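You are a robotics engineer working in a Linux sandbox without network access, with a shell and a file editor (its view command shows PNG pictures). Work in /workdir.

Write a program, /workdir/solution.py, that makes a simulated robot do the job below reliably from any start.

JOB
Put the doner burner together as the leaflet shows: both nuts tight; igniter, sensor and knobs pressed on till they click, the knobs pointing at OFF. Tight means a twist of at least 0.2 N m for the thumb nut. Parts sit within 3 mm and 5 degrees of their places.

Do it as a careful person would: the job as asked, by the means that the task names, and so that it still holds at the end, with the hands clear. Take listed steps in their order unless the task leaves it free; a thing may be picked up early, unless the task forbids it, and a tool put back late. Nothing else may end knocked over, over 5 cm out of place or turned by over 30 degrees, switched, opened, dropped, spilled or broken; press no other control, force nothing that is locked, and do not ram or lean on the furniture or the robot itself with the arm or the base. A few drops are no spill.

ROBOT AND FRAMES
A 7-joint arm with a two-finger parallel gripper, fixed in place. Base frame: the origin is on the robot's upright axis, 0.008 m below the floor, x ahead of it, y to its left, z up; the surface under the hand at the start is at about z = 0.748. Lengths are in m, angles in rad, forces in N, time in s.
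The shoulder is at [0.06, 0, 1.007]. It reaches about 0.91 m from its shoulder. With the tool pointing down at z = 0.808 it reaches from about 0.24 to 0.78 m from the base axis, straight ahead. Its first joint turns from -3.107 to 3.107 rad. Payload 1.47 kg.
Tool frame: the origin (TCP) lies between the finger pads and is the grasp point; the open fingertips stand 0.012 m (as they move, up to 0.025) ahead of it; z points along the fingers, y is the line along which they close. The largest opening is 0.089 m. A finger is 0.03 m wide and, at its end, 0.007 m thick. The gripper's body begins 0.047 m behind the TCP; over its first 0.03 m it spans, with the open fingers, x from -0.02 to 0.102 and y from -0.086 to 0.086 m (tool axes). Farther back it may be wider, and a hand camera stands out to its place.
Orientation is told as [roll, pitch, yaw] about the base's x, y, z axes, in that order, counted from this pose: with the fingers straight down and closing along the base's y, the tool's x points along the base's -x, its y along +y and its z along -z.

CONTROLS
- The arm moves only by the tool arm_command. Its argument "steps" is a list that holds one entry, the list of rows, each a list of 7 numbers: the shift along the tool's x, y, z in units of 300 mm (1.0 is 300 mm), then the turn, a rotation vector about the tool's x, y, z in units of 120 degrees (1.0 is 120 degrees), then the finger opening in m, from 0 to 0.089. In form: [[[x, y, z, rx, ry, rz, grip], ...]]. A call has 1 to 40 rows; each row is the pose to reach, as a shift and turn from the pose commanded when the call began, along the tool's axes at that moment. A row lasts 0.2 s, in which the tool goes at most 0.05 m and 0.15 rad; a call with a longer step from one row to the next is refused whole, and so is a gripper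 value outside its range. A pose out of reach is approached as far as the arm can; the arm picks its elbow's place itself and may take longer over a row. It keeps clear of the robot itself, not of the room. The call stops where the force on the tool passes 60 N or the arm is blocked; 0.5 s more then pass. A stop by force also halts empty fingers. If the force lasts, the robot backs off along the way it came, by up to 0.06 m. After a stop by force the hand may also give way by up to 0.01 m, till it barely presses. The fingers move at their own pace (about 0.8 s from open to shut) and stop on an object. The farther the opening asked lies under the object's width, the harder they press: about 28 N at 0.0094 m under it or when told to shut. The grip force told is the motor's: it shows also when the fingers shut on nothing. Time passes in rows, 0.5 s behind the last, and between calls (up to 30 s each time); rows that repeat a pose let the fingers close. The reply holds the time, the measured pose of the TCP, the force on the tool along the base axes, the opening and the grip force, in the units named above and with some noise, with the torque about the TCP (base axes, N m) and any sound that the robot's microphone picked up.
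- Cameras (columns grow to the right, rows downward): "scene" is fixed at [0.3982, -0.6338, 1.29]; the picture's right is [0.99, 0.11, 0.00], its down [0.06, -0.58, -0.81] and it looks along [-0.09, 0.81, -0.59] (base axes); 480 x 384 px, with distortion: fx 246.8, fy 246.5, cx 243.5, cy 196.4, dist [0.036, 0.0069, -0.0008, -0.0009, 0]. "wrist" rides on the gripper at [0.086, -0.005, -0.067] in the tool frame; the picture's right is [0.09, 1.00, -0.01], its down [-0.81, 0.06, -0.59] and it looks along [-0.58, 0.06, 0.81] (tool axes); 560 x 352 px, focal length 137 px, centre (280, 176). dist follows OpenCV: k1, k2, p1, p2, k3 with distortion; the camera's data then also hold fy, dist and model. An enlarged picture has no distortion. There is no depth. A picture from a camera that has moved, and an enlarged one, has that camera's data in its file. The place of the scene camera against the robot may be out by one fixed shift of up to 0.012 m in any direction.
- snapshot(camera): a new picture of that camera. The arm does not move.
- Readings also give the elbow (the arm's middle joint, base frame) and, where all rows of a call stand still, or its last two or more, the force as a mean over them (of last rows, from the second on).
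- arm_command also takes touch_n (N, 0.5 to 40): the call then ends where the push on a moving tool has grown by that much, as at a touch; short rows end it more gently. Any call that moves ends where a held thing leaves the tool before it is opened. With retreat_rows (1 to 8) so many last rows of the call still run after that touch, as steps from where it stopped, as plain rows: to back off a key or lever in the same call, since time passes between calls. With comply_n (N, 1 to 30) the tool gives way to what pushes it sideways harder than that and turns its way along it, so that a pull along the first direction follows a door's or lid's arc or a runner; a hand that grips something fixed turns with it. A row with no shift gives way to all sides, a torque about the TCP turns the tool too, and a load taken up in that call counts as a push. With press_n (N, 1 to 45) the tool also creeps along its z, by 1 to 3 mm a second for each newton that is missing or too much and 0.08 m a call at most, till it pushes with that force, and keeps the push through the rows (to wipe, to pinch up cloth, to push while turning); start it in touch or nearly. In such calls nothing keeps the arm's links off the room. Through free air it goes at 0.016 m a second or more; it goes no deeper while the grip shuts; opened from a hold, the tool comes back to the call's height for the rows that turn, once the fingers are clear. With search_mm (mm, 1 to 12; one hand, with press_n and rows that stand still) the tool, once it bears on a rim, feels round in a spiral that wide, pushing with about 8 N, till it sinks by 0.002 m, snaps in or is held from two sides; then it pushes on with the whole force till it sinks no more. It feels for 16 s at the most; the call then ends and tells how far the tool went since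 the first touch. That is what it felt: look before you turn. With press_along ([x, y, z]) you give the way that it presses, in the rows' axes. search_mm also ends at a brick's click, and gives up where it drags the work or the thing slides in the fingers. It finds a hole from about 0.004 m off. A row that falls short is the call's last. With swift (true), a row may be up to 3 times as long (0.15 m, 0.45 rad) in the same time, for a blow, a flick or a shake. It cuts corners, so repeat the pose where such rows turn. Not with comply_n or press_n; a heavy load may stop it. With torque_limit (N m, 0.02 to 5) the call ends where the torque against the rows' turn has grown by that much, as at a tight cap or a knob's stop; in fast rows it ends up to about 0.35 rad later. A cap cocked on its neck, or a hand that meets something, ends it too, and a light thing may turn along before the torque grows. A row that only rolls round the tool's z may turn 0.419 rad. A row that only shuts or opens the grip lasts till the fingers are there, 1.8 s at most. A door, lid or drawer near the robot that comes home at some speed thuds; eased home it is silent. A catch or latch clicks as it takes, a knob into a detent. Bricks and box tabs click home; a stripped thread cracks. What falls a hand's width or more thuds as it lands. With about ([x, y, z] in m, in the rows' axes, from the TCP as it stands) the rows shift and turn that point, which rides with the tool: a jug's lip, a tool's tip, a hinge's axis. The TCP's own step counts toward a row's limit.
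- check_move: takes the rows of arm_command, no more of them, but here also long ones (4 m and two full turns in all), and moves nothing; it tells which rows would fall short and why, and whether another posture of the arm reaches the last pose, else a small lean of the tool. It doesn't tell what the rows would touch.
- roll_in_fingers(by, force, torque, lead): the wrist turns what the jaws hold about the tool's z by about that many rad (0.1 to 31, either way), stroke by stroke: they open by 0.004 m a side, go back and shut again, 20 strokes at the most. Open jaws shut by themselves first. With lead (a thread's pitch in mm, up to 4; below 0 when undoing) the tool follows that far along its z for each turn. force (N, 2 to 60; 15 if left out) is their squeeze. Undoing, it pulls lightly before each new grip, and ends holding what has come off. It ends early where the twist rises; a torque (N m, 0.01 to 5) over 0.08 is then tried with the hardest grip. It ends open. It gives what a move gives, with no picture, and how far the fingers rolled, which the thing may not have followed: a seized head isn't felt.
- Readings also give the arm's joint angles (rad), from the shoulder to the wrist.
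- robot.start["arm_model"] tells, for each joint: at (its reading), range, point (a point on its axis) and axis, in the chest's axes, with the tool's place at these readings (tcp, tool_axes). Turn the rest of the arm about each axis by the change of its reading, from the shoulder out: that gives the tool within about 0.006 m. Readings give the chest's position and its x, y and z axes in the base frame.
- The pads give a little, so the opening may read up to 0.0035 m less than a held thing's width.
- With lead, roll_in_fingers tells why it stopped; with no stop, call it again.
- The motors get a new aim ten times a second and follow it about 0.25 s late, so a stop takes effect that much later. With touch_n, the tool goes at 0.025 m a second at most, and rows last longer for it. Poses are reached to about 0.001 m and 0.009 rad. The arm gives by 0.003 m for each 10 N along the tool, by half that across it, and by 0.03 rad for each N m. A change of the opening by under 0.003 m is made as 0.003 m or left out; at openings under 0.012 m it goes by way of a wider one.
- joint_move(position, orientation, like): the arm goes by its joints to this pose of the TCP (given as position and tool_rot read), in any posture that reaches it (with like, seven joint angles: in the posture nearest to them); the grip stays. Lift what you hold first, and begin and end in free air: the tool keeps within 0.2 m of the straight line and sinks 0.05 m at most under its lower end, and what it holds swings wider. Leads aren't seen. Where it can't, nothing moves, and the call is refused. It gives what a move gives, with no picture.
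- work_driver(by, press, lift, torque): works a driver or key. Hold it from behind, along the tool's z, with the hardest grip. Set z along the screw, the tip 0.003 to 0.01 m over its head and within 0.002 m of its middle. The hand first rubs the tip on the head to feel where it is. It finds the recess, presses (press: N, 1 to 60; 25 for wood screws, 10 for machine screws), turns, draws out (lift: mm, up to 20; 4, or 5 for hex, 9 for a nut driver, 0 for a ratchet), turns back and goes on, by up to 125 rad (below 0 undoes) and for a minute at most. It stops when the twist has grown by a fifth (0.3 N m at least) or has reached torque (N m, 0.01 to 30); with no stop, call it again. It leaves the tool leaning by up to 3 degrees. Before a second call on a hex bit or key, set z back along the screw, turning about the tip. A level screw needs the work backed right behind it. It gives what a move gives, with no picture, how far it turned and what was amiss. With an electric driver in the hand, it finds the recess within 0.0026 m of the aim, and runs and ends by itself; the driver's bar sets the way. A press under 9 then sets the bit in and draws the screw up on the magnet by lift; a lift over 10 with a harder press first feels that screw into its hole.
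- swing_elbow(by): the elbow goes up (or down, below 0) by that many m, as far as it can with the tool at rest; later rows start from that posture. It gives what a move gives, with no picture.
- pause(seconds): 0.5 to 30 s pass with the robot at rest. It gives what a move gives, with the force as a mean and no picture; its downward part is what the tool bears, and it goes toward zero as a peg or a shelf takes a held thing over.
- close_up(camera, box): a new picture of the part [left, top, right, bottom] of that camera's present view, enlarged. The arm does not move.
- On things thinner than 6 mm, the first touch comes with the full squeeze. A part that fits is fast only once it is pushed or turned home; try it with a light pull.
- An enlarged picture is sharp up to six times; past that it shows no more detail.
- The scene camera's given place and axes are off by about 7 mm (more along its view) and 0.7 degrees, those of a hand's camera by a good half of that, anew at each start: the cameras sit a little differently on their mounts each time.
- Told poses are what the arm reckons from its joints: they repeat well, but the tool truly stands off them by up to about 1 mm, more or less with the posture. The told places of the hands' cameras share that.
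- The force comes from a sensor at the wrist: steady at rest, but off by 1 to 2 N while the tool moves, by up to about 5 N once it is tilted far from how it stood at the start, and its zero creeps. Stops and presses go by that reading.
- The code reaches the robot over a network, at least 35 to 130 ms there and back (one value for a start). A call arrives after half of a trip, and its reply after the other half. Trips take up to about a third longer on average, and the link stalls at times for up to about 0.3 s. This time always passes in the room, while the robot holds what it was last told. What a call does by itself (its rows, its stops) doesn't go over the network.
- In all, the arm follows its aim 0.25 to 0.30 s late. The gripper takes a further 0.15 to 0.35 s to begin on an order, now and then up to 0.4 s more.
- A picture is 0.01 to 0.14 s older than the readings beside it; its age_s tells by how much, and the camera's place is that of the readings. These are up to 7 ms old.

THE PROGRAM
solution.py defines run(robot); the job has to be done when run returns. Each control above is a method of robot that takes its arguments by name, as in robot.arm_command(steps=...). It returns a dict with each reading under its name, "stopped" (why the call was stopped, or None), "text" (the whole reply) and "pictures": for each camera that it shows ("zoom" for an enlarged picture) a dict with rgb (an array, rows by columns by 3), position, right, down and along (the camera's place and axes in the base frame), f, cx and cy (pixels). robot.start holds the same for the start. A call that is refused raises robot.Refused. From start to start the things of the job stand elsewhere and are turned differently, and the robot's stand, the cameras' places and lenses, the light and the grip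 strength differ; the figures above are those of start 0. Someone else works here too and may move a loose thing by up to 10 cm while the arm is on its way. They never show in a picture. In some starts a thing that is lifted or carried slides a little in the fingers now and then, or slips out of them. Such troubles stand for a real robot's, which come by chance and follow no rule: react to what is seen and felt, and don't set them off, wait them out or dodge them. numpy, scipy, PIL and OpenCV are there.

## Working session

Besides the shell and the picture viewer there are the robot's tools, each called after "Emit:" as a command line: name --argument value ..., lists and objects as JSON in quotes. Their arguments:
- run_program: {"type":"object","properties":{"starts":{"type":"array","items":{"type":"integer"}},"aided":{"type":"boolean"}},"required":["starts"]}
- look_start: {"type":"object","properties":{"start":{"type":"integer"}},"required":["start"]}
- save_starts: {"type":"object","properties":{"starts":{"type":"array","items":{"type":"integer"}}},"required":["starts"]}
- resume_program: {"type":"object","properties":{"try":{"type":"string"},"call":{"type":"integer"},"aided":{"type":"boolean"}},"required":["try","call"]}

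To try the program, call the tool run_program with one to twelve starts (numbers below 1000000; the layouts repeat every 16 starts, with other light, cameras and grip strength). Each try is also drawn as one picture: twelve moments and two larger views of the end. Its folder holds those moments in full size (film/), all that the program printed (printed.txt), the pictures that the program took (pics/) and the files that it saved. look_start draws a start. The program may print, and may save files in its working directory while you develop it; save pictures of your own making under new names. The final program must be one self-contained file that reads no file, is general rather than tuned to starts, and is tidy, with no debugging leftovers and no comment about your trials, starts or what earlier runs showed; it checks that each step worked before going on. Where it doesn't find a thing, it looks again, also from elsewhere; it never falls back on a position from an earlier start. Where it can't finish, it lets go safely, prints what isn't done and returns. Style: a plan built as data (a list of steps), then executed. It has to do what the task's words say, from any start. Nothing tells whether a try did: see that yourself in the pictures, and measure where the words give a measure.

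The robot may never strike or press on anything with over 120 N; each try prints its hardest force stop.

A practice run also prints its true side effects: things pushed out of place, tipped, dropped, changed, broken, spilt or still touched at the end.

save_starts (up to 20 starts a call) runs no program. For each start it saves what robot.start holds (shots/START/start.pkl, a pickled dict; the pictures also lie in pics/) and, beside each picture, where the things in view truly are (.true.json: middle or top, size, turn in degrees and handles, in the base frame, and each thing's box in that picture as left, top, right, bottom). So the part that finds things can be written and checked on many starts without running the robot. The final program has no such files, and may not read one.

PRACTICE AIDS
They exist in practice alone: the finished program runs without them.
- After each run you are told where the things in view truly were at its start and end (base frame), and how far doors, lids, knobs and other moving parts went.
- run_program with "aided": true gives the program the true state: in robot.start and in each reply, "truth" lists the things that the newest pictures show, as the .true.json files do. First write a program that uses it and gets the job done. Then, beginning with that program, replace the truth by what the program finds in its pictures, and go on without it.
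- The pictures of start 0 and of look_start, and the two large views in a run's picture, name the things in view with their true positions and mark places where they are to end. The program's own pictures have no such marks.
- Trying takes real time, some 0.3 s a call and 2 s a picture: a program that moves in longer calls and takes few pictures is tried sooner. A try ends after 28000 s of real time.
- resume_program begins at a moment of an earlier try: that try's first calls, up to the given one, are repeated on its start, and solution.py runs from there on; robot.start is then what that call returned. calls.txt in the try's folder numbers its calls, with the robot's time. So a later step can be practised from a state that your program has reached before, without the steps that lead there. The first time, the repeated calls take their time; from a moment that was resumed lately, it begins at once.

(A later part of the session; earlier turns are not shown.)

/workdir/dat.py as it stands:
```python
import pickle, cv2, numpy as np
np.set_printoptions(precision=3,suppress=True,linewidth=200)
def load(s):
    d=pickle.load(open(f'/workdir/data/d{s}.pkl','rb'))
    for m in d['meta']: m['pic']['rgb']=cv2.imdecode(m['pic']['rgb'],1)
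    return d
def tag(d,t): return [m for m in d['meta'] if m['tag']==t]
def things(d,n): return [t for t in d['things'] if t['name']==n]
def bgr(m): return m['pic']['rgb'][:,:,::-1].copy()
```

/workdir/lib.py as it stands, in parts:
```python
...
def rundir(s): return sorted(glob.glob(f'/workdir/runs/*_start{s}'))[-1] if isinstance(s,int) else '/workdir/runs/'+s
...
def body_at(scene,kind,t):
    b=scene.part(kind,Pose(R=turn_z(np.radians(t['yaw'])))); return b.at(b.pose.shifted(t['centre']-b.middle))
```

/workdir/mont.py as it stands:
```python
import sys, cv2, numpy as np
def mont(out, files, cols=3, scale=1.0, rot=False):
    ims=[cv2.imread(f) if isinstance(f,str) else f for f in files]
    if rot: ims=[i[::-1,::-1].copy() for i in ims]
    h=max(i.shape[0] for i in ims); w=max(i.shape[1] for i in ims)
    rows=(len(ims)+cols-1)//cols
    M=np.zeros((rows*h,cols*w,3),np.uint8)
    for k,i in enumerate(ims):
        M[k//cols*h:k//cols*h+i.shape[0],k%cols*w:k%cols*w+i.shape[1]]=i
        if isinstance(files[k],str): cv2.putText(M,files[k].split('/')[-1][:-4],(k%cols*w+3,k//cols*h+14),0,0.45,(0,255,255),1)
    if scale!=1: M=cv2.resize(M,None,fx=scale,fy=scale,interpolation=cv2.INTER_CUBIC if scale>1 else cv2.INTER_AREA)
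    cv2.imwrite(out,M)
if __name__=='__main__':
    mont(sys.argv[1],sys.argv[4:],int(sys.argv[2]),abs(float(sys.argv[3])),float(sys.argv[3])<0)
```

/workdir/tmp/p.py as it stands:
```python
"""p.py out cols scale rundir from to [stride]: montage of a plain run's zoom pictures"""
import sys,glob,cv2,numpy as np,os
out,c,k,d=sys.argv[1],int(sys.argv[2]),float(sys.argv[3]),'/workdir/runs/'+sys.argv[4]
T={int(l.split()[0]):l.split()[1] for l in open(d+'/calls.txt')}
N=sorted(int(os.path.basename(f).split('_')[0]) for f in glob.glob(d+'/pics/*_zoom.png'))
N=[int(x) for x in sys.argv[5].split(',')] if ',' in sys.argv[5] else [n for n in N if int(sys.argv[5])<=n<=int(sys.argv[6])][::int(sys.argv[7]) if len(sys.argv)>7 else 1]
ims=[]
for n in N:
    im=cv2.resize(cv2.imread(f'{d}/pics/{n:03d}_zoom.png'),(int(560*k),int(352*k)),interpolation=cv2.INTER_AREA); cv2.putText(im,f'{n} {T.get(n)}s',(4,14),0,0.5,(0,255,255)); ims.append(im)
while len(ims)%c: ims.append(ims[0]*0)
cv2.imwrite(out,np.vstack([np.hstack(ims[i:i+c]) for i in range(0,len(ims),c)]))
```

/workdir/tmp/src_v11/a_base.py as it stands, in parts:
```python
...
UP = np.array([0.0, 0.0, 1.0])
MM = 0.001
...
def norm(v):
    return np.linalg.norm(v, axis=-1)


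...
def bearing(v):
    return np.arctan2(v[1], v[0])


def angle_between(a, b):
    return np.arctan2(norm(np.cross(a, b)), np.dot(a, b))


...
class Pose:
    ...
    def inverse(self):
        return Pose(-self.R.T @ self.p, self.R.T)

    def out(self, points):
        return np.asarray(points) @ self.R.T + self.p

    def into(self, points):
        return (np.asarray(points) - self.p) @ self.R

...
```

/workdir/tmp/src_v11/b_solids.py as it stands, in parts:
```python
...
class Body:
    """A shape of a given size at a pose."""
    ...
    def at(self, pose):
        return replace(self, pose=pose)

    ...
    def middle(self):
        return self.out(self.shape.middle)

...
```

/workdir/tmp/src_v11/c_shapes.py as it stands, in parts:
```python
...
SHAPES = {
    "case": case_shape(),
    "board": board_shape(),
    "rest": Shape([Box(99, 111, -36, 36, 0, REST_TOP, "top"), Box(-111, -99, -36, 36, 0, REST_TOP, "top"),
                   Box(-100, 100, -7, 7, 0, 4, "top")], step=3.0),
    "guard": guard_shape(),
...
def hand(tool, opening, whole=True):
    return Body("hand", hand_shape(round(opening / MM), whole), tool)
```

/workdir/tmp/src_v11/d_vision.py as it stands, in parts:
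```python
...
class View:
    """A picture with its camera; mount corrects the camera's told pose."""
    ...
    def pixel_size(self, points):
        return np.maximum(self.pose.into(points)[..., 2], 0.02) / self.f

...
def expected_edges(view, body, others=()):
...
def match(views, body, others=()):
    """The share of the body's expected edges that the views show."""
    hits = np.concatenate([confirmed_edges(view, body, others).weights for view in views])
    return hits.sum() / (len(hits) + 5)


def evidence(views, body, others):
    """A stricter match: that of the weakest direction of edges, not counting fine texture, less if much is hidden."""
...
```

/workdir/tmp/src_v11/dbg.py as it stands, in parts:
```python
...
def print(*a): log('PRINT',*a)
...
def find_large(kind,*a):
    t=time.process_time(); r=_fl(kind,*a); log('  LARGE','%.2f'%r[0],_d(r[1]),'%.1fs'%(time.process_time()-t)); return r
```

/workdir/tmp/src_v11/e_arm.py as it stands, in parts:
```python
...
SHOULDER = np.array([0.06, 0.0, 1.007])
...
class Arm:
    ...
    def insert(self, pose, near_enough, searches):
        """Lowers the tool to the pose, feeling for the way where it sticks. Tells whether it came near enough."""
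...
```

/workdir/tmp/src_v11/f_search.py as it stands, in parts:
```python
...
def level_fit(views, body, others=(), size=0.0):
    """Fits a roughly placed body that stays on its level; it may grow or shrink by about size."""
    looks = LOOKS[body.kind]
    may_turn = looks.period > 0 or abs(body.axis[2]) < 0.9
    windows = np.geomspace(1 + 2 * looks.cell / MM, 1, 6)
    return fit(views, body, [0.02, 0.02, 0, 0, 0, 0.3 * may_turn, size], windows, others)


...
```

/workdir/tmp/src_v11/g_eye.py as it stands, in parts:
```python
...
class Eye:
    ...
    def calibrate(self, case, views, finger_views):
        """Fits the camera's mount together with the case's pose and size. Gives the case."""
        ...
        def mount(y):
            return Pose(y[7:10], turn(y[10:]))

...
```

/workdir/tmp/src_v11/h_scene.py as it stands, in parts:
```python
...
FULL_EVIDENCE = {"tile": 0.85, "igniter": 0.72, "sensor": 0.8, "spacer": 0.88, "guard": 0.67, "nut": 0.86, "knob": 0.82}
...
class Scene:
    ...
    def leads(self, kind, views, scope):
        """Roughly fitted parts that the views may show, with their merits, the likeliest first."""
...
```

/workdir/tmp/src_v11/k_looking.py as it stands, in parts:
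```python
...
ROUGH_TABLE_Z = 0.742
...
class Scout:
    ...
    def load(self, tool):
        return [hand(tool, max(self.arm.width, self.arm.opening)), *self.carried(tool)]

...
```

View /workdir/tmp/a.png

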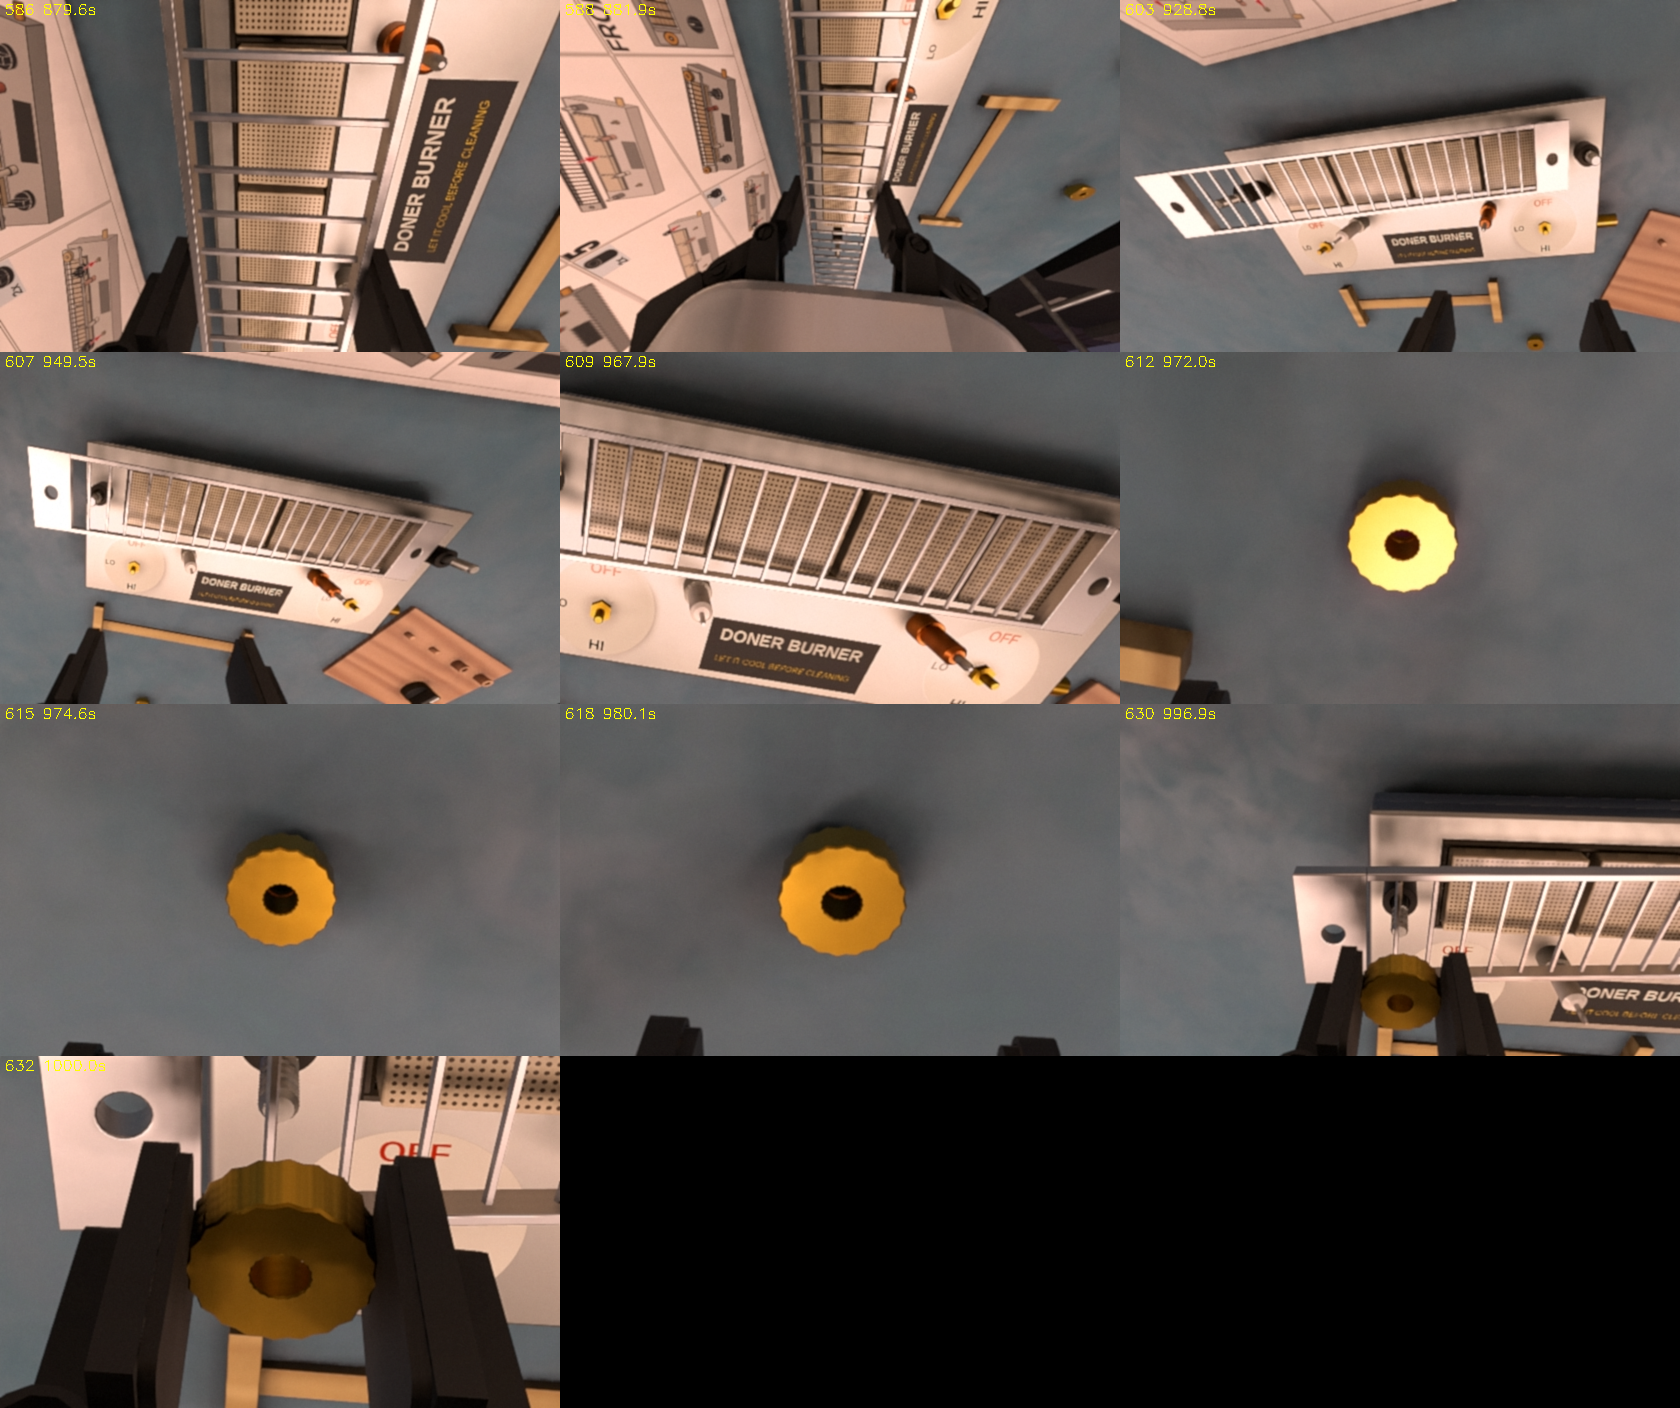

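```bash
cd /workdir && cat >> lib.py <<'E'

def plain_views(run):
    """Views of a plain run by picture number; mount and case from the calibration pictures. Gives (V, scene)"""
    import os
    d=rundir(run); V={}
    for f in sorted(glob.glob(d+'/pics/*_zoom.png'),key=lambda f:int(os.path.basename(f).split('_')[0])):
        n=int(os.path.basename(f).split('_')[0]); v=View({**json.load(open(f[:-3]+'json')),'rgb':cv2.imread(f)[:,:,::-1]}); v.n=n; V[n]=v
    L=list(V.values()); fn=f'/workdir/tmp/plain_{run}.pkl'
    k=next(i for i,v in enumerate(L) if i and norm(v.told.p-L[i-1].told.p)<0.002)-1
    C=L[k:k+14:2]; S=L[k+14:k+29]
    seat=Pose(np.array([0.086,-0.005,-0.067]),Rotation.from_matrix(np.column_stack([[0.09,1,-0.01],[-0.81,0.06,-0.59],[-0.58,0.06,0.81]])).as_matrix())
    for v in S+L[:k]: v.blockers=[hand(v.told*seat.inverse(),0.089,False)]
    if os.path.exists(fn): mp,mR,p,R,sc=pickle.load(open(fn,'rb'))
    else:
        _,case=find_large('case',L[:k],ROUGH_TABLE_Z,np.zeros(3),[0.97,1.03],lambda q:np.abs(norm((q-SHOULDER)[...,:2])-0.58)<0.27)
        eye=Eye.__new__(Eye); case=eye.calibrate(case,C,[]); mp,mR,p,R,sc=eye.mount.p,eye.mount.R,case.pose.p,case.pose.R,case.scale
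        pickle.dump((mp,mR,p,R,sc),open(fn,'wb'))
    for v in L: v.pose=v.told*Pose(mp,mR)
    scene=Scene(S,Body('case',SHAPES['case'],Pose(p,R),sc)); scene.S=S
    return V,scene
def D(b): return '%s%s yaw%.0f tilt%.0f'%(b.kind,b.middle.round(4),np.degrees(bearing(b.pose.R[:,0])),np.degrees(angle_between(b.axis,UP)))
E
cat > tmp/g319.py <<'E'
import sys; sys.path.insert(0,'/workdir')
from lib import *
np.set_printoptions(precision=4)
V,sc=plain_views('048_start319'); print(D(sc.case),sc.scale)
true=body_at(sc,'guard',dict(yaw=-94,centre=np.array([0.54,-0.052,0.754])))
def al(b): return '%.1f'%(true.into(b.middle)[0])
for name,W in ('survey',sc.S),('round',[V[564]]):
    for m,g in sc.leads('guard',W,2): print(name,'%.2f'%m,D(g),al(g))
for ns in (558,561),(567,570):
    W=[V[n] for n in ns]
    for k in range(-5,6):
        b=level_fit(W,true.at(true.pose*Pose(np.array([14.95*k*MM*sc.scale,0,0]))))
        print(ns,k,al(b),'match %.2f grade %.2f'%(match(W,b),evidence(W,b,[])/FULL_EVIDENCE['guard']))
E
python3 tmp/g319.py
```

```text
case[ 0.7017 -0.0672  0.7794] yaw-80 tilt0 0.9731814720417693
survey 0.48 guard[ 0.5427 -0.0234  0.7535] yaw87 tilt0 -29.5
survey 0.20 guard[ 0.7344 -0.0508  0.7995] yaw101 tilt0 -15.2
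round 0.58 guard[ 0.5388 -0.0798  0.7535] yaw86 tilt0 28.6
round 0.27 guard[ 0.5469 -0.0887  0.7995] yaw87 tilt0 37.1
(558, 561) -5 -74.0 match 0.41 grade 0.44
(558, 561) -4 -59.3 match 0.43 grade 0.46
(558, 561) -3 -44.5 match 0.46 grade 0.49
(558, 561) -2 -29.6 match 0.52 grade 0.62
(558, 561) -1 -15.3 match 0.47 grade 0.49
(558, 561) 0 -0.5 match 0.75 grade 1.08
(558, 561) 1 13.9 match 0.46 grade 0.47
(558, 561) 2 28.1 match 0.58 grade 0.79
(558, 561) 3 43.0 match 0.48 grade 0.55
(558, 561) 4 57.7 match 0.50 grade 0.58
(558, 561) 5 72.5 match 0.49 grade 0.59
(567, 570) -5 -73.2 match 0.47 grade 0.55
(567, 570) -4 -58.3 match 0.46 grade 0.52
(567, 570) -3 -43.5 match 0.47 grade 0.52
(567, 570) -2 -28.8 match 0.54 grade 0.69
(567, 570) -1 -14.7 match 0.44 grade 0.40
(567, 570) 0 -0.3 match 0.72 grade 1.00
(567, 570) 1 14.4 match 0.46 grade 0.47
(567, 570) 2 28.7 match 0.54 grade 0.67
(567, 570) 3 43.7 match 0.47 grade 0.52
(567, 570) 4 58.3 match 0.45 grade 0.50
(567, 570) 5 73.1 match 0.44 grade 0.48
```

```bash
cd /workdir && cat > tmp/casetrack.py <<'E'
import sys; sys.path.insert(0,'/workdir')
from lib import *
for run in sys.argv[1:]:
    V,sc=plain_views(run); out=[]
    for n,v in list(V.items())[32:]:
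        e=expected_edges(v,sc.case)
        if len(e.local)>250 and v.width*v.pixel_size(sc.case.middle)>0.2: out.append('%d:%.2f'%(n,match([v],sc.case)))
    print(run,' '.join(out))
E
python3 tmp/casetrack.py 048_start314 048_start312
```

```text
048_start314 150:0.41 152:0.38 169:0.41 171:0.40 194:0.44 196:0.37 212:0.59 214:0.63 266:0.51 268:0.44 280:0.69 284:0.64 286:0.64 308:0.56 310:0.48 322:0.45 327:0.59 348:0.44 362:0.37 364:0.43 367:0.59 401:0.65 415:0.63 420:0.62 423:0.70 467:0.38 481:0.36 483:0.20 502:0.46 517:0.40 522:0.45 531:0.42 544:0.60 546:0.60 562:0.18 565:0.18 568:0.20 570:0.18 584:0.15 587:0.15 589:0.21 610:0.18 628:0.21 630:0.20 633:0.20 751:0.21 753:0.21 774:0.24 793:0.18 796:0.20 964:0.18 984:0.11 1001:0.10 1003:0.15 1006:0.12 1047:0.15 1062:0.14 1067:0.16 1070:0.15
048_start312 165:0.74 185:0.48 187:0.38 202:0.49 204:0.49 227:0.43 229:0.39 245:0.79 247:0.67 267:0.45 269:0.37 278:0.59 284:0.67 316:0.37 318:0.31 327:0.60 332:0.56 352:0.69 371:0.69 373:0.75 376:0.67 411:0.67 429:0.69 432:0.58 466:0.47 480:0.36 482:0.27 503:0.66 513:0.55 531:0.43 548:0.58 557:0.45 567:0.61 569:0.63 588:0.19 591:0.21 594:0.17 596:0.25 607:0.20 610:0.20 612:0.21 635:0.24 653:0.21 655:0.21 658:0.21 858:0.20 860:0.20 880:0.19 895:0.23 900:0.20 903:0.21 1049:0.23 1054:0.20 1075:0.14 1092:0.10 1094:0.18 1097:0.15 1146:0.15 1163:0.19 1166:0.16
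```

```bash
cd /workdir
python3 tmp/p.py tmp/a.png 5 0.65 048_start314 531,544,546,562,565; python3 tmp/p.py tmp/b.png 5 0.65 048_start312 557,567,569,588,591; python3 -c "
import cv2,numpy as np; cv2.imwrite('tmp/a.png',np.vstack([cv2.imread('tmp/a.png'),cv2.imread('tmp/b.png')]))"
python3 - <<'E'
import glob,os
for run,a,b in (('048_start314',544,562),('048_start312',567,588)):
    d='/workdir/runs/'+run; N=sorted(int(os.path.basename(f).split('_')[0]) for f in glob.glob(d+'/pics/*_zoom.png'))
    L=[l.split() for l in open(d+'/calls.txt')]; C=[i for i,l in enumerate(L) if l[3]=='close_up']
    print(run,len(N),len(C),'; '.join(f'{l[0]} {l[1]} {l[3][0]}' for l in L[C[N.index(a)]-3:C[N.index(b)]+1]))
E
```

```text
048_start314 160 160 495 688.7 a; 496 693.9 a; 497 695.0 p; 498 695.1 c; 499 696.3 p; 500 696.4 c; 501 704.3 a; 502 705.4 p; 503 706.3 a; 504 707.4 p; 505 708.2 a; 506 709.8 a; 507 711.0 a; 508 714.4 a; 509 715.5 a; 510 732.8 a; 511 734.0 a; 512 735.0 a; 513 736.1 a; 514 737.2 p; 515 737.3 c
048_start312 174 174 518 735.6 a; 519 737.6 a; 520 738.6 p; 521 738.7 c; 522 739.8 p; 523 739.8 c; 524 747.5 a; 525 748.7 p; 526 749.7 a; 527 750.7 p; 528 751.6 a; 529 752.9 a; 530 754.1 a; 531 755.3 a; 532 756.5 a; 533 757.6 a; 534 766.6 a; 535 767.7 a; 536 784.9 a; 537 785.9 a; 538 787.0 a; 539 787.8 a; 540 788.9 p; 541 789.0 c
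```

View /workdir/tmp/a.png

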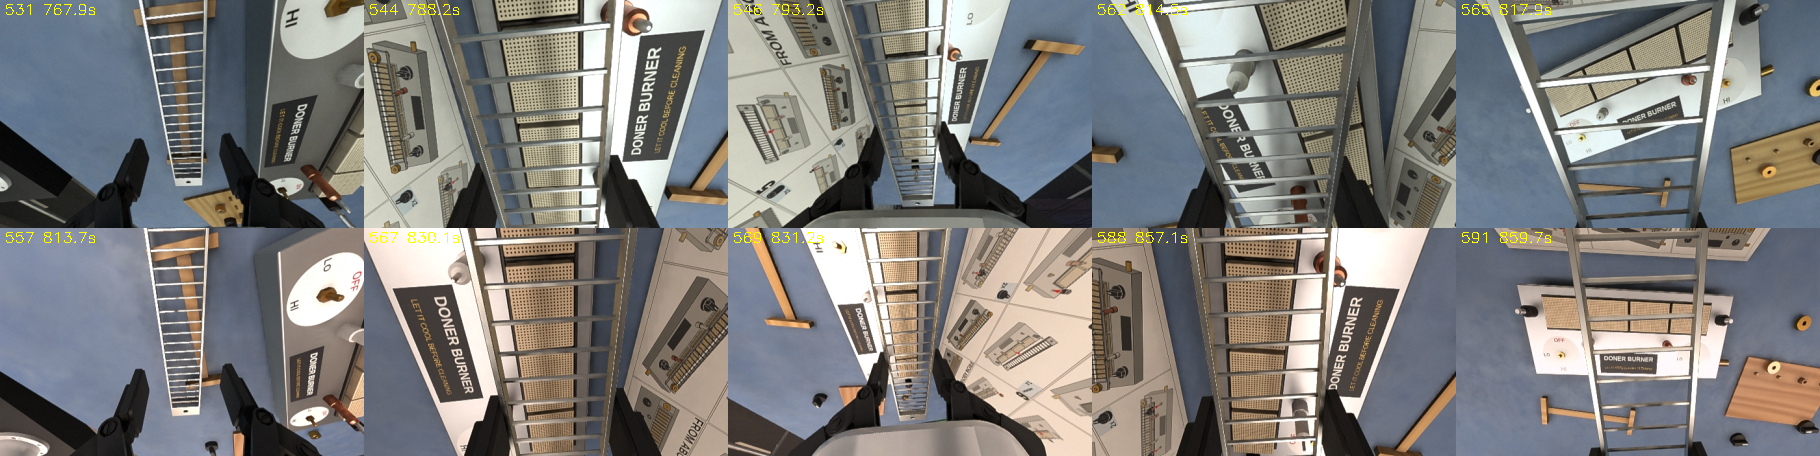

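```bash
cd /workdir; cat > tmp/flips.py <<'E'
import re,glob,sys,numpy as np
for f in sorted(sum((glob.glob(f'/workdir/runs/{r}_*/log.txt') for r in sys.argv[1:]),[])):
    last=None; step=''
    for l in open(f):
        if l.startswith('STEP'): step=l.strip()
        m=re.match(r'\s+t(\S+) (\S+) \[(.*?)\] y(\S+) l(\S+)',l)
        if not m: continue
        p=np.array(m[3].split(),float); y=float(m[4])
        if last is not None and step and not re.search('fly_over|swing_to|turn<|calibrate',m[2]):
            dy=abs((y-last[1]+np.pi)%(2*np.pi)-np.pi); dxy=np.linalg.norm((p-last[0])[:2])
            if dy>0.45 or dxy>0.04: print(f.split('/')[-2],step,'t'+m[1],m[2],'dyaw %.2f dxy %.3f z %.3f->%.3f'%(dy,dxy,last[0][2],p[2]))
        last=(p,y)
E
python3 tmp/flips.py 035 037 038 041 044
```

```text
035_start104 STEP spacer 2 cpu127 t647.5 go<settle dyaw 0.79 dxy 0.004 z 0.895->0.874
035_start104 STEP guard cpu131 t693.4 go<settle dyaw 3.12 dxy 0.002 z 0.886->0.860
035_start106 STEP guard cpu80 t565.9 go<settle dyaw 3.14 dxy 0.002 z 0.868->0.851
037_start108 STEP spacer 1 cpu83 t444.2 go<settle dyaw 1.05 dxy 0.004 z 0.884->0.870
037_start113 STEP spacer 2 cpu78 t552.8 go<settle dyaw 1.57 dxy 0.001 z 0.882->0.857
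037_start117 STEP spacer 2 cpu88 t481.3 go<settle dyaw 1.56 dxy 0.001 z 0.887->0.867
038_start120 STEP spacer 1 cpu71 t557.6 go<settle dyaw 0.78 dxy 0.004 z 0.895->0.874
038_start120 STEP spacer 2 cpu75 t619.8 go<settle dyaw 0.78 dxy 0.004 z 0.897->0.876
038_start120 STEP guard cpu79 t676.4 go<settle dyaw 3.10 dxy 0.008 z 0.886->0.858
041_start135 STEP spacer 1 cpu90 t630.1 go<settle dyaw 1.58 dxy 0.002 z 0.897->0.878
```

```bash
cd /workdir && ls src && wc -l src/*.py && cat src/h_scene.py
```

```text
a_base.py
b_solids.py
c_shapes.py
collect.py
d_vision.py
dbg.py
drop.py
e_arm.py
exp1.py
exp2.py
exp3.py
f_search.py
g_eye.py
h_scene.py
i_grasps.py
j_plan.py
k_looking.py
l_fitting.py
m_run.py
rot.py
tight.py
xp.py
   109 src/a_base.py
   175 src/b_solids.py
   100 src/c_shapes.py
    89 src/collect.py
   176 src/d_vision.py
    78 src/dbg.py
    23 src/drop.py
   223 src/e_arm.py
    86 src/exp1.py
    75 src/exp2.py
    26 src/exp3.py
   203 src/f_search.py
    64 src/g_eye.py
   226 src/h_scene.py
   201 src/i_grasps.py
    27 src/j_plan.py
   240 src/k_looking.py
   323 src/l_fitting.py
    38 src/m_run.py
    29 src/rot.py
    33 src/tight.py
    10 src/xp.py
  2554 total


# ---------------------------------------------------------------- what is known of the table

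LAID_OUT, FALLEN, ASKEW = 1, 2, 3   # the scope of a search: so many groups of TILTS are tried
TILTS = {
    "tile": [[0], [50], [17, 33, 70, 90]],
    "igniter": [[0], [90], [20, 40, 55, 72, 108, 125, 150]],
    "sensor": [[0], [90], [20, 40, 55, 72, 108, 125, 150]],
    "spacer": [[0], [90], [22, 45, 68]],
    "nut": [[0], [90, 180], [22, 45, 68, 112, 135, 158]],
    "knob": [[0], [130, 180], [22, 45, 70, 95, 155]],
}
REST_SCALES = [0.94, 0.98, 1.02, 1.06]
TOPS = {"board": BOARD_TOP, "case": 0, "tile": 13, "guard": 7}
NUDGES = 0.0035 * np.array([(0, 0, 0), (1, 0, 0), (-1, 0, 0), (0, 1, 0), (0, -1, 0), (0, 0, 1)])
GUARD_LIES = [Pose(np.array([along, 0, rise]) * MM, turn([bank, slope, 0]))
              for along, rise in ((0, 0), (-14, 0), (14, 0), (0, -13), (0, 13), (0, 25))
              for bank, slope in ((0, 0), (0.1, 0), (-0.1, 0), (0, 0.075), (0, -0.075))]
WAISTS = {"igniter": 24, "sensor": 24, "nut": 9}    # turned over about this height they look much the same
FULL_EVIDENCE = {"tile": 0.85, "igniter": 0.72, "sensor": 0.8, "spacer": 0.88, "guard": 0.67, "nut": 0.86, "knob": 0.82}
PLAIN, SURE, LIKELY, FAIR = 0.88, 0.76, 0.6, 0.5    # grades, as shares of the full evidence


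def stances(kind, scope):
    spins = turns(8)[:4] if LOOKS[kind].period else [0]
    return [turn([np.radians(tilt), 0, 0]) @ turn_z(spin)
            for tilt in np.concatenate(TILTS[kind][:scope]) for spin in (spins if tilt % 180 else [0])]


def covers(body, points, margin=0.0):
    """Whether the body, grown by margin (mm), lies over or under the points."""
    return body.hides(points * [1, 1, 0], 1000 * UP, margin)


@dataclass
class Obstacles:
    points: np.ndarray
    table_z: float
    balked: list    # tool poses at which a grasp has failed

    def room(self, body, most=0.02, below=0.0005):
        """The body's distance from whatever stands higher than so far below its lowest point."""
        lowest = body.bottom
        if lowest < self.table_z - 0.001:
            return -1.0
        points = self.points[self.points[:, 2] > lowest - below]
        local, margin = body.into(points), most / MM
        near = ((local > body.shape.cloud.min(0) - margin) & (local < body.shape.cloud.max(0) + margin)).all(1)
        return body.distance(points[near]).min(initial=most)

    def lift_clear(self, body, height):
        """How far the body has to rise to be over that height and well away from everything."""
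        lifts = height - body.bottom + np.arange(0, 0.05, 0.008)
        return next((lift for lift in lifts if self.room(body.at(body.pose.shifted(lift * UP))) > 0.01), lifts[-1])


class Scene:
    def __init__(self, views, case):
        self.case, self.scale = case, case.scale
        self.table_z = case.out([0, 0, -CASE_HEIGHT])[2]
        self.sheet = Sheet(views, self.table_z, 0.004)
        round_case = self.sheet.seen & (norm(self.sheet.points - case.out([0, -100, 0])) < 0.35)
        self.table_tone = np.median(self.sheet.tones[round_case], 0) * [0, 1, 1]
        self.inland = self.table_map(0.14)
        self.leaflet = find_leaflet(self.sheet, self.table_tone, case)
        self.board = self.rest = None
        self.board = self.large("board", views, 0, [self.scale])
        self.rest = self.large("rest", views, 0, REST_SCALES)
        self.loose, self.balked = [], []
        self.fitted = {}    # by step: the part's pose in the case's frame

    def table_map(self, tolerance):
        """How far each cell of the sheet lies inside the patch that has about the table's colour."""
        plain = (norm((self.sheet.tones - self.table_tone)[..., 1:]) < tolerance) & self.sheet.seen
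        table = largest_patch(ndimage.binary_opening(plain, iterations=2)).astype(np.uint8)
        cv2.fillConvexPoly(table, cv2.convexHull(cv2.findNonZero(table)), 1)
        return ndimage.distance_transform_edt(table) * self.sheet.cell

    def on_table(self, points, margin=0.005):
        cells = (points - self.sheet.points[0, 0])[..., 1::-1] / self.sheet.cell
        inside = sample(self.inland, cells) > margin
        return inside & ~covers(self.leaflet, points) if self.leaflet else inside

    def part(self, kind, pose):
        return Body(kind, SHAPES[kind], pose, self.scale)

    def fitted_part(self, step):
        return self.part(step.kind, self.case.pose * self.fitted[step])

    def assembly(self, without=None):
        return [self.fitted_part(step) for step in self.fitted if step is not without]

    def things(self, without=None):
        everything = [self.case, self.leaflet, self.board, self.rest, *self.loose, *self.assembly(without)]
        return [body for body in everything if body is not None and body is not without]

    def all_of(self, kind):
        return [body for body in self.things() if body.kind == kind]

    def obstacles(self, without=None):
        points = np.vstack([body.cloud for body in self.things(without)])
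        return Obstacles(points[points[:, 2] > self.table_z + 0.002], self.table_z, self.balked)

    def way_out(self, part):
        """The shortest level shift after which no other loose part hangs over this one."""
        points = np.vstack([np.zeros((0, 3))] + [body.cloud for body in self.loose])
        roof = points[points[:, 2] > part.top - 0.002]
        shifts = (distance * heading(angle) for distance in np.arange(0, 0.04, 0.004) for angle in turns(16))
        return next((shift for shift in shifts if not covers(part, roof - shift, 4).any()), np.zeros(3))

    def free_spot(self, part):
        """The nearest spot in easy reach with room for the part and for a leaning hand."""
        spots = self.sheet.points[::5, ::5][self.table_map(0.08)[::5, ::5] > 0.08]
        spots = spots[np.abs(norm((spots - SHOULDER)[:, :2]) - 0.47) < 0.09]
        points = self.obstacles(part).points
        gaps = [KDTree(points[points[:, 2] > self.table_z + height, :2]).query(spots[:, :2])[0] - wanted
                for height, wanted in ((0, part.radius + 0.035), (0.025, 0.12))]
        return spots[(norm(spots - part.middle) - [30, 10] @ np.minimum(gaps, 0)).argmin()]

    def levels(self, point, within, scope=FALLEN):
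        """The heights of the flat tops within that distance of the point on which a part may lie."""
        round_it = point + within * heading(turns(8))
        bearers = [body for body in self.things() if body.kind in TOPS and (scope > LAID_OUT or body is self.board)]
        heights = [body.out([0, 0, TOPS[body.kind]])[2] for body in bearers if covers(body, round_it).any()]
        if not any(covers(body, round_it).all() for body in (self.board, self.case) if body):
            heights.append(self.table_z)
        return set(np.round(heights, 4))

    def large(self, kind, views, height, scales):
        def allowed(points):
            taken = [body.distance(points) < 0.02 for body in (self.case, self.board) if body]
            return self.on_table(points, 0.02) & ~np.any(taken, 0)

        score, body = find_large(kind, views, self.table_z + height, self.table_tone, scales, allowed)
        return level_fit(views, body, size=0.03 * (kind != "guard")) if score > 0.15 else None

    def guesses(self, view, kind, scope, near=None, within=np.inf):
        """Likely places of a kind of part in one picture, with their scores, the best first."""
        looks, eye = LOOKS[kind], view.pose.p
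        sheet = Sheet([view], self.table_z + 0.012 if near is None else near[2], looks.cell)
        likeness = sheet.likeness(looks, self.table_tone)
        fill = ndimage.uniform_filter(likeness, int(0.7 * SHAPES[kind].width * MM / looks.cell))
        spots = np.flatnonzero(fill > looks.fill)
        points = sheet.points.reshape(-1, 3)
        spots = spots[self.on_table(points[spots])]
        if near is not None:
            spots = spots[norm(points[spots] - near) < within]
        for twin in self.all_of(kind):
            spots = spots[norm(points[spots] - sheet.shadow(twin.middle, eye)) > 0.008]
        groups = np.floor(points[spots, :2] / (30 * looks.cell)) @ [1, 1000]
        found = []
        for group in np.unique(groups):
            some = spots[groups == group]
            foot = points[some].mean(0)
            for level, R in product(self.levels(foot, 0.03, scope), stances(kind, scope)):
                body = resting(kind, self.scale, R, view.onto_level(view.project(foot), level))
                score, body = sheet.best_turn(body, eye, some, likeness)
                if score > 0.25 and level in self.levels(body.middle, 0.012, scope):
                    found.append((score, body))
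        return best_first(found)

    def leads(self, kind, views, scope):
        """Roughly fitted parts that the views may show, with their merits, the likeliest first."""
        if kind == "guard":
            found = [(1.0, self.large(kind, views, height * MM, [self.scale]), views)
                     for height in (REST_TOP, CASE_HEIGHT + STEM_TOP)[:scope]]
        else:
            found = [(*guess, [view]) for view in views for guess in self.guesses(view, kind, scope)]
        others = [self.case, *self.all_of(kind)]
        fits = [(score, level_fit(shown_in, guess, others), shown_in)
                for score, guess, shown_in in best_first(found)[:25 * scope] if guess]
        return best_first((score * match(shown_in, part, others), part) for score, part, shown_in in fits)

    def credible(self, views, part):
        """Whether a part has the colour of its kind and does not stick in something else."""
        looks = LOOKS[part.kind]
        swatches = part.out(looks.swatches)
        tone = [np.median(sample(tones(view, 1), view.project(swatches)), 0) for view in views]
        buried = np.any([body.distance(swatches) < 0 for body in self.things()], 0)
        gap = min([part.bottom - self.table_z] + [twin.distance(part.cloud).min() for twin in self.all_of(part.kind)])
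        return looks.likeness(tone - self.table_tone).max() > 0.1 and buried.mean() < 0.4 and gap > -0.0035

    def mimicked(self, part):
        """Whether what looks like a tile may be just the bars of the guard."""
        return part.kind == "tile" and any(
            covers(guard, part.middle) and abs(wrap(4 * bearing(part.pose.R[:, 0] @ guard.pose.R))) < 0.35
            for guard in self.all_of("guard"))

    def recognise(self, views, guess):
        """The likeliest part that close views show about where it is guessed to be, with its grade."""
        kind, others = guess.kind, [body for body in self.things() if body is not self.board]
        freedom = [0.01, 0.01, 0.01, 0.3, 0.3, 0.2 * (LOOKS[kind].period > 0), 0]

        def tipped(body, windows=(5, 4, 3, 3, 2, 2, 1.5, 1, 1)):
            return fit(views, body, freedom, windows, others, body.pose.R)

        def ranked(bodies):
            if kind == "knob":
                bodies = [level_fit(views, pointed(views, b), others) if b.axis[2] > 0.6 else b for b in bodies]
            return best_first((evidence(views, body, others) / FULL_EVIDENCE[kind] - 0.1 * self.mimicked(body), body)
                              for body in bodies)

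        def best(scored):
            return next((pair for pair in best_first(scored)[:20] if self.credible(views, pair[1])), (0.0, guess))

        starts = [guess.at(guess.pose.shifted(shift)) for shift in NUDGES]
        if kind == "guard":
            starts += [guess.at(guess.pose * lie) for lie in GUARD_LIES]
        else:
            starts += [body for _, body in self.guesses(views[-1], kind, LAID_OUT, guess.middle, 0.03)[:2]]
        flat = ranked([level_fit(views, body, others) for body in starts])
        found = ranked([fitted for _, body in flat[:4] for fitted in (tipped(body), tipped(body, (2, 1.5, 1, 1)))])
        found += [(score + 0.05 * (kind != "guard" and body.axis[2] > 0.9999), body) for score, body in flat]
        for scope, count in (FALLEN, 4), (ASKEW, 8):
            if kind != "guard" and best(found)[0] < PLAIN:
                within = 0.04 + guess.radius
                found += ranked([tipped(body.at(body.pose.shifted(nearer * unit(view.pose.p - body.middle))))
                                 for view in views
                                 for _, body in self.guesses(view, kind, scope, guess.middle, within)[:count]
                                 for nearer in (-0.005, 0.003, 0.011)])
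        _, part = best(found)
        if kind == "nut" or kind in WAISTS and part.axis[2] < 0.9:
            ways = [part.pose.turned(angle * part.pose.R[:, 0], part.out([0, 0, WAISTS[kind]])) for angle in turns(2)]
            found += ranked([tipped(part.at(pose), (2, 1.5, 1, 0.7)) for pose in ways])
        return best(found)
```

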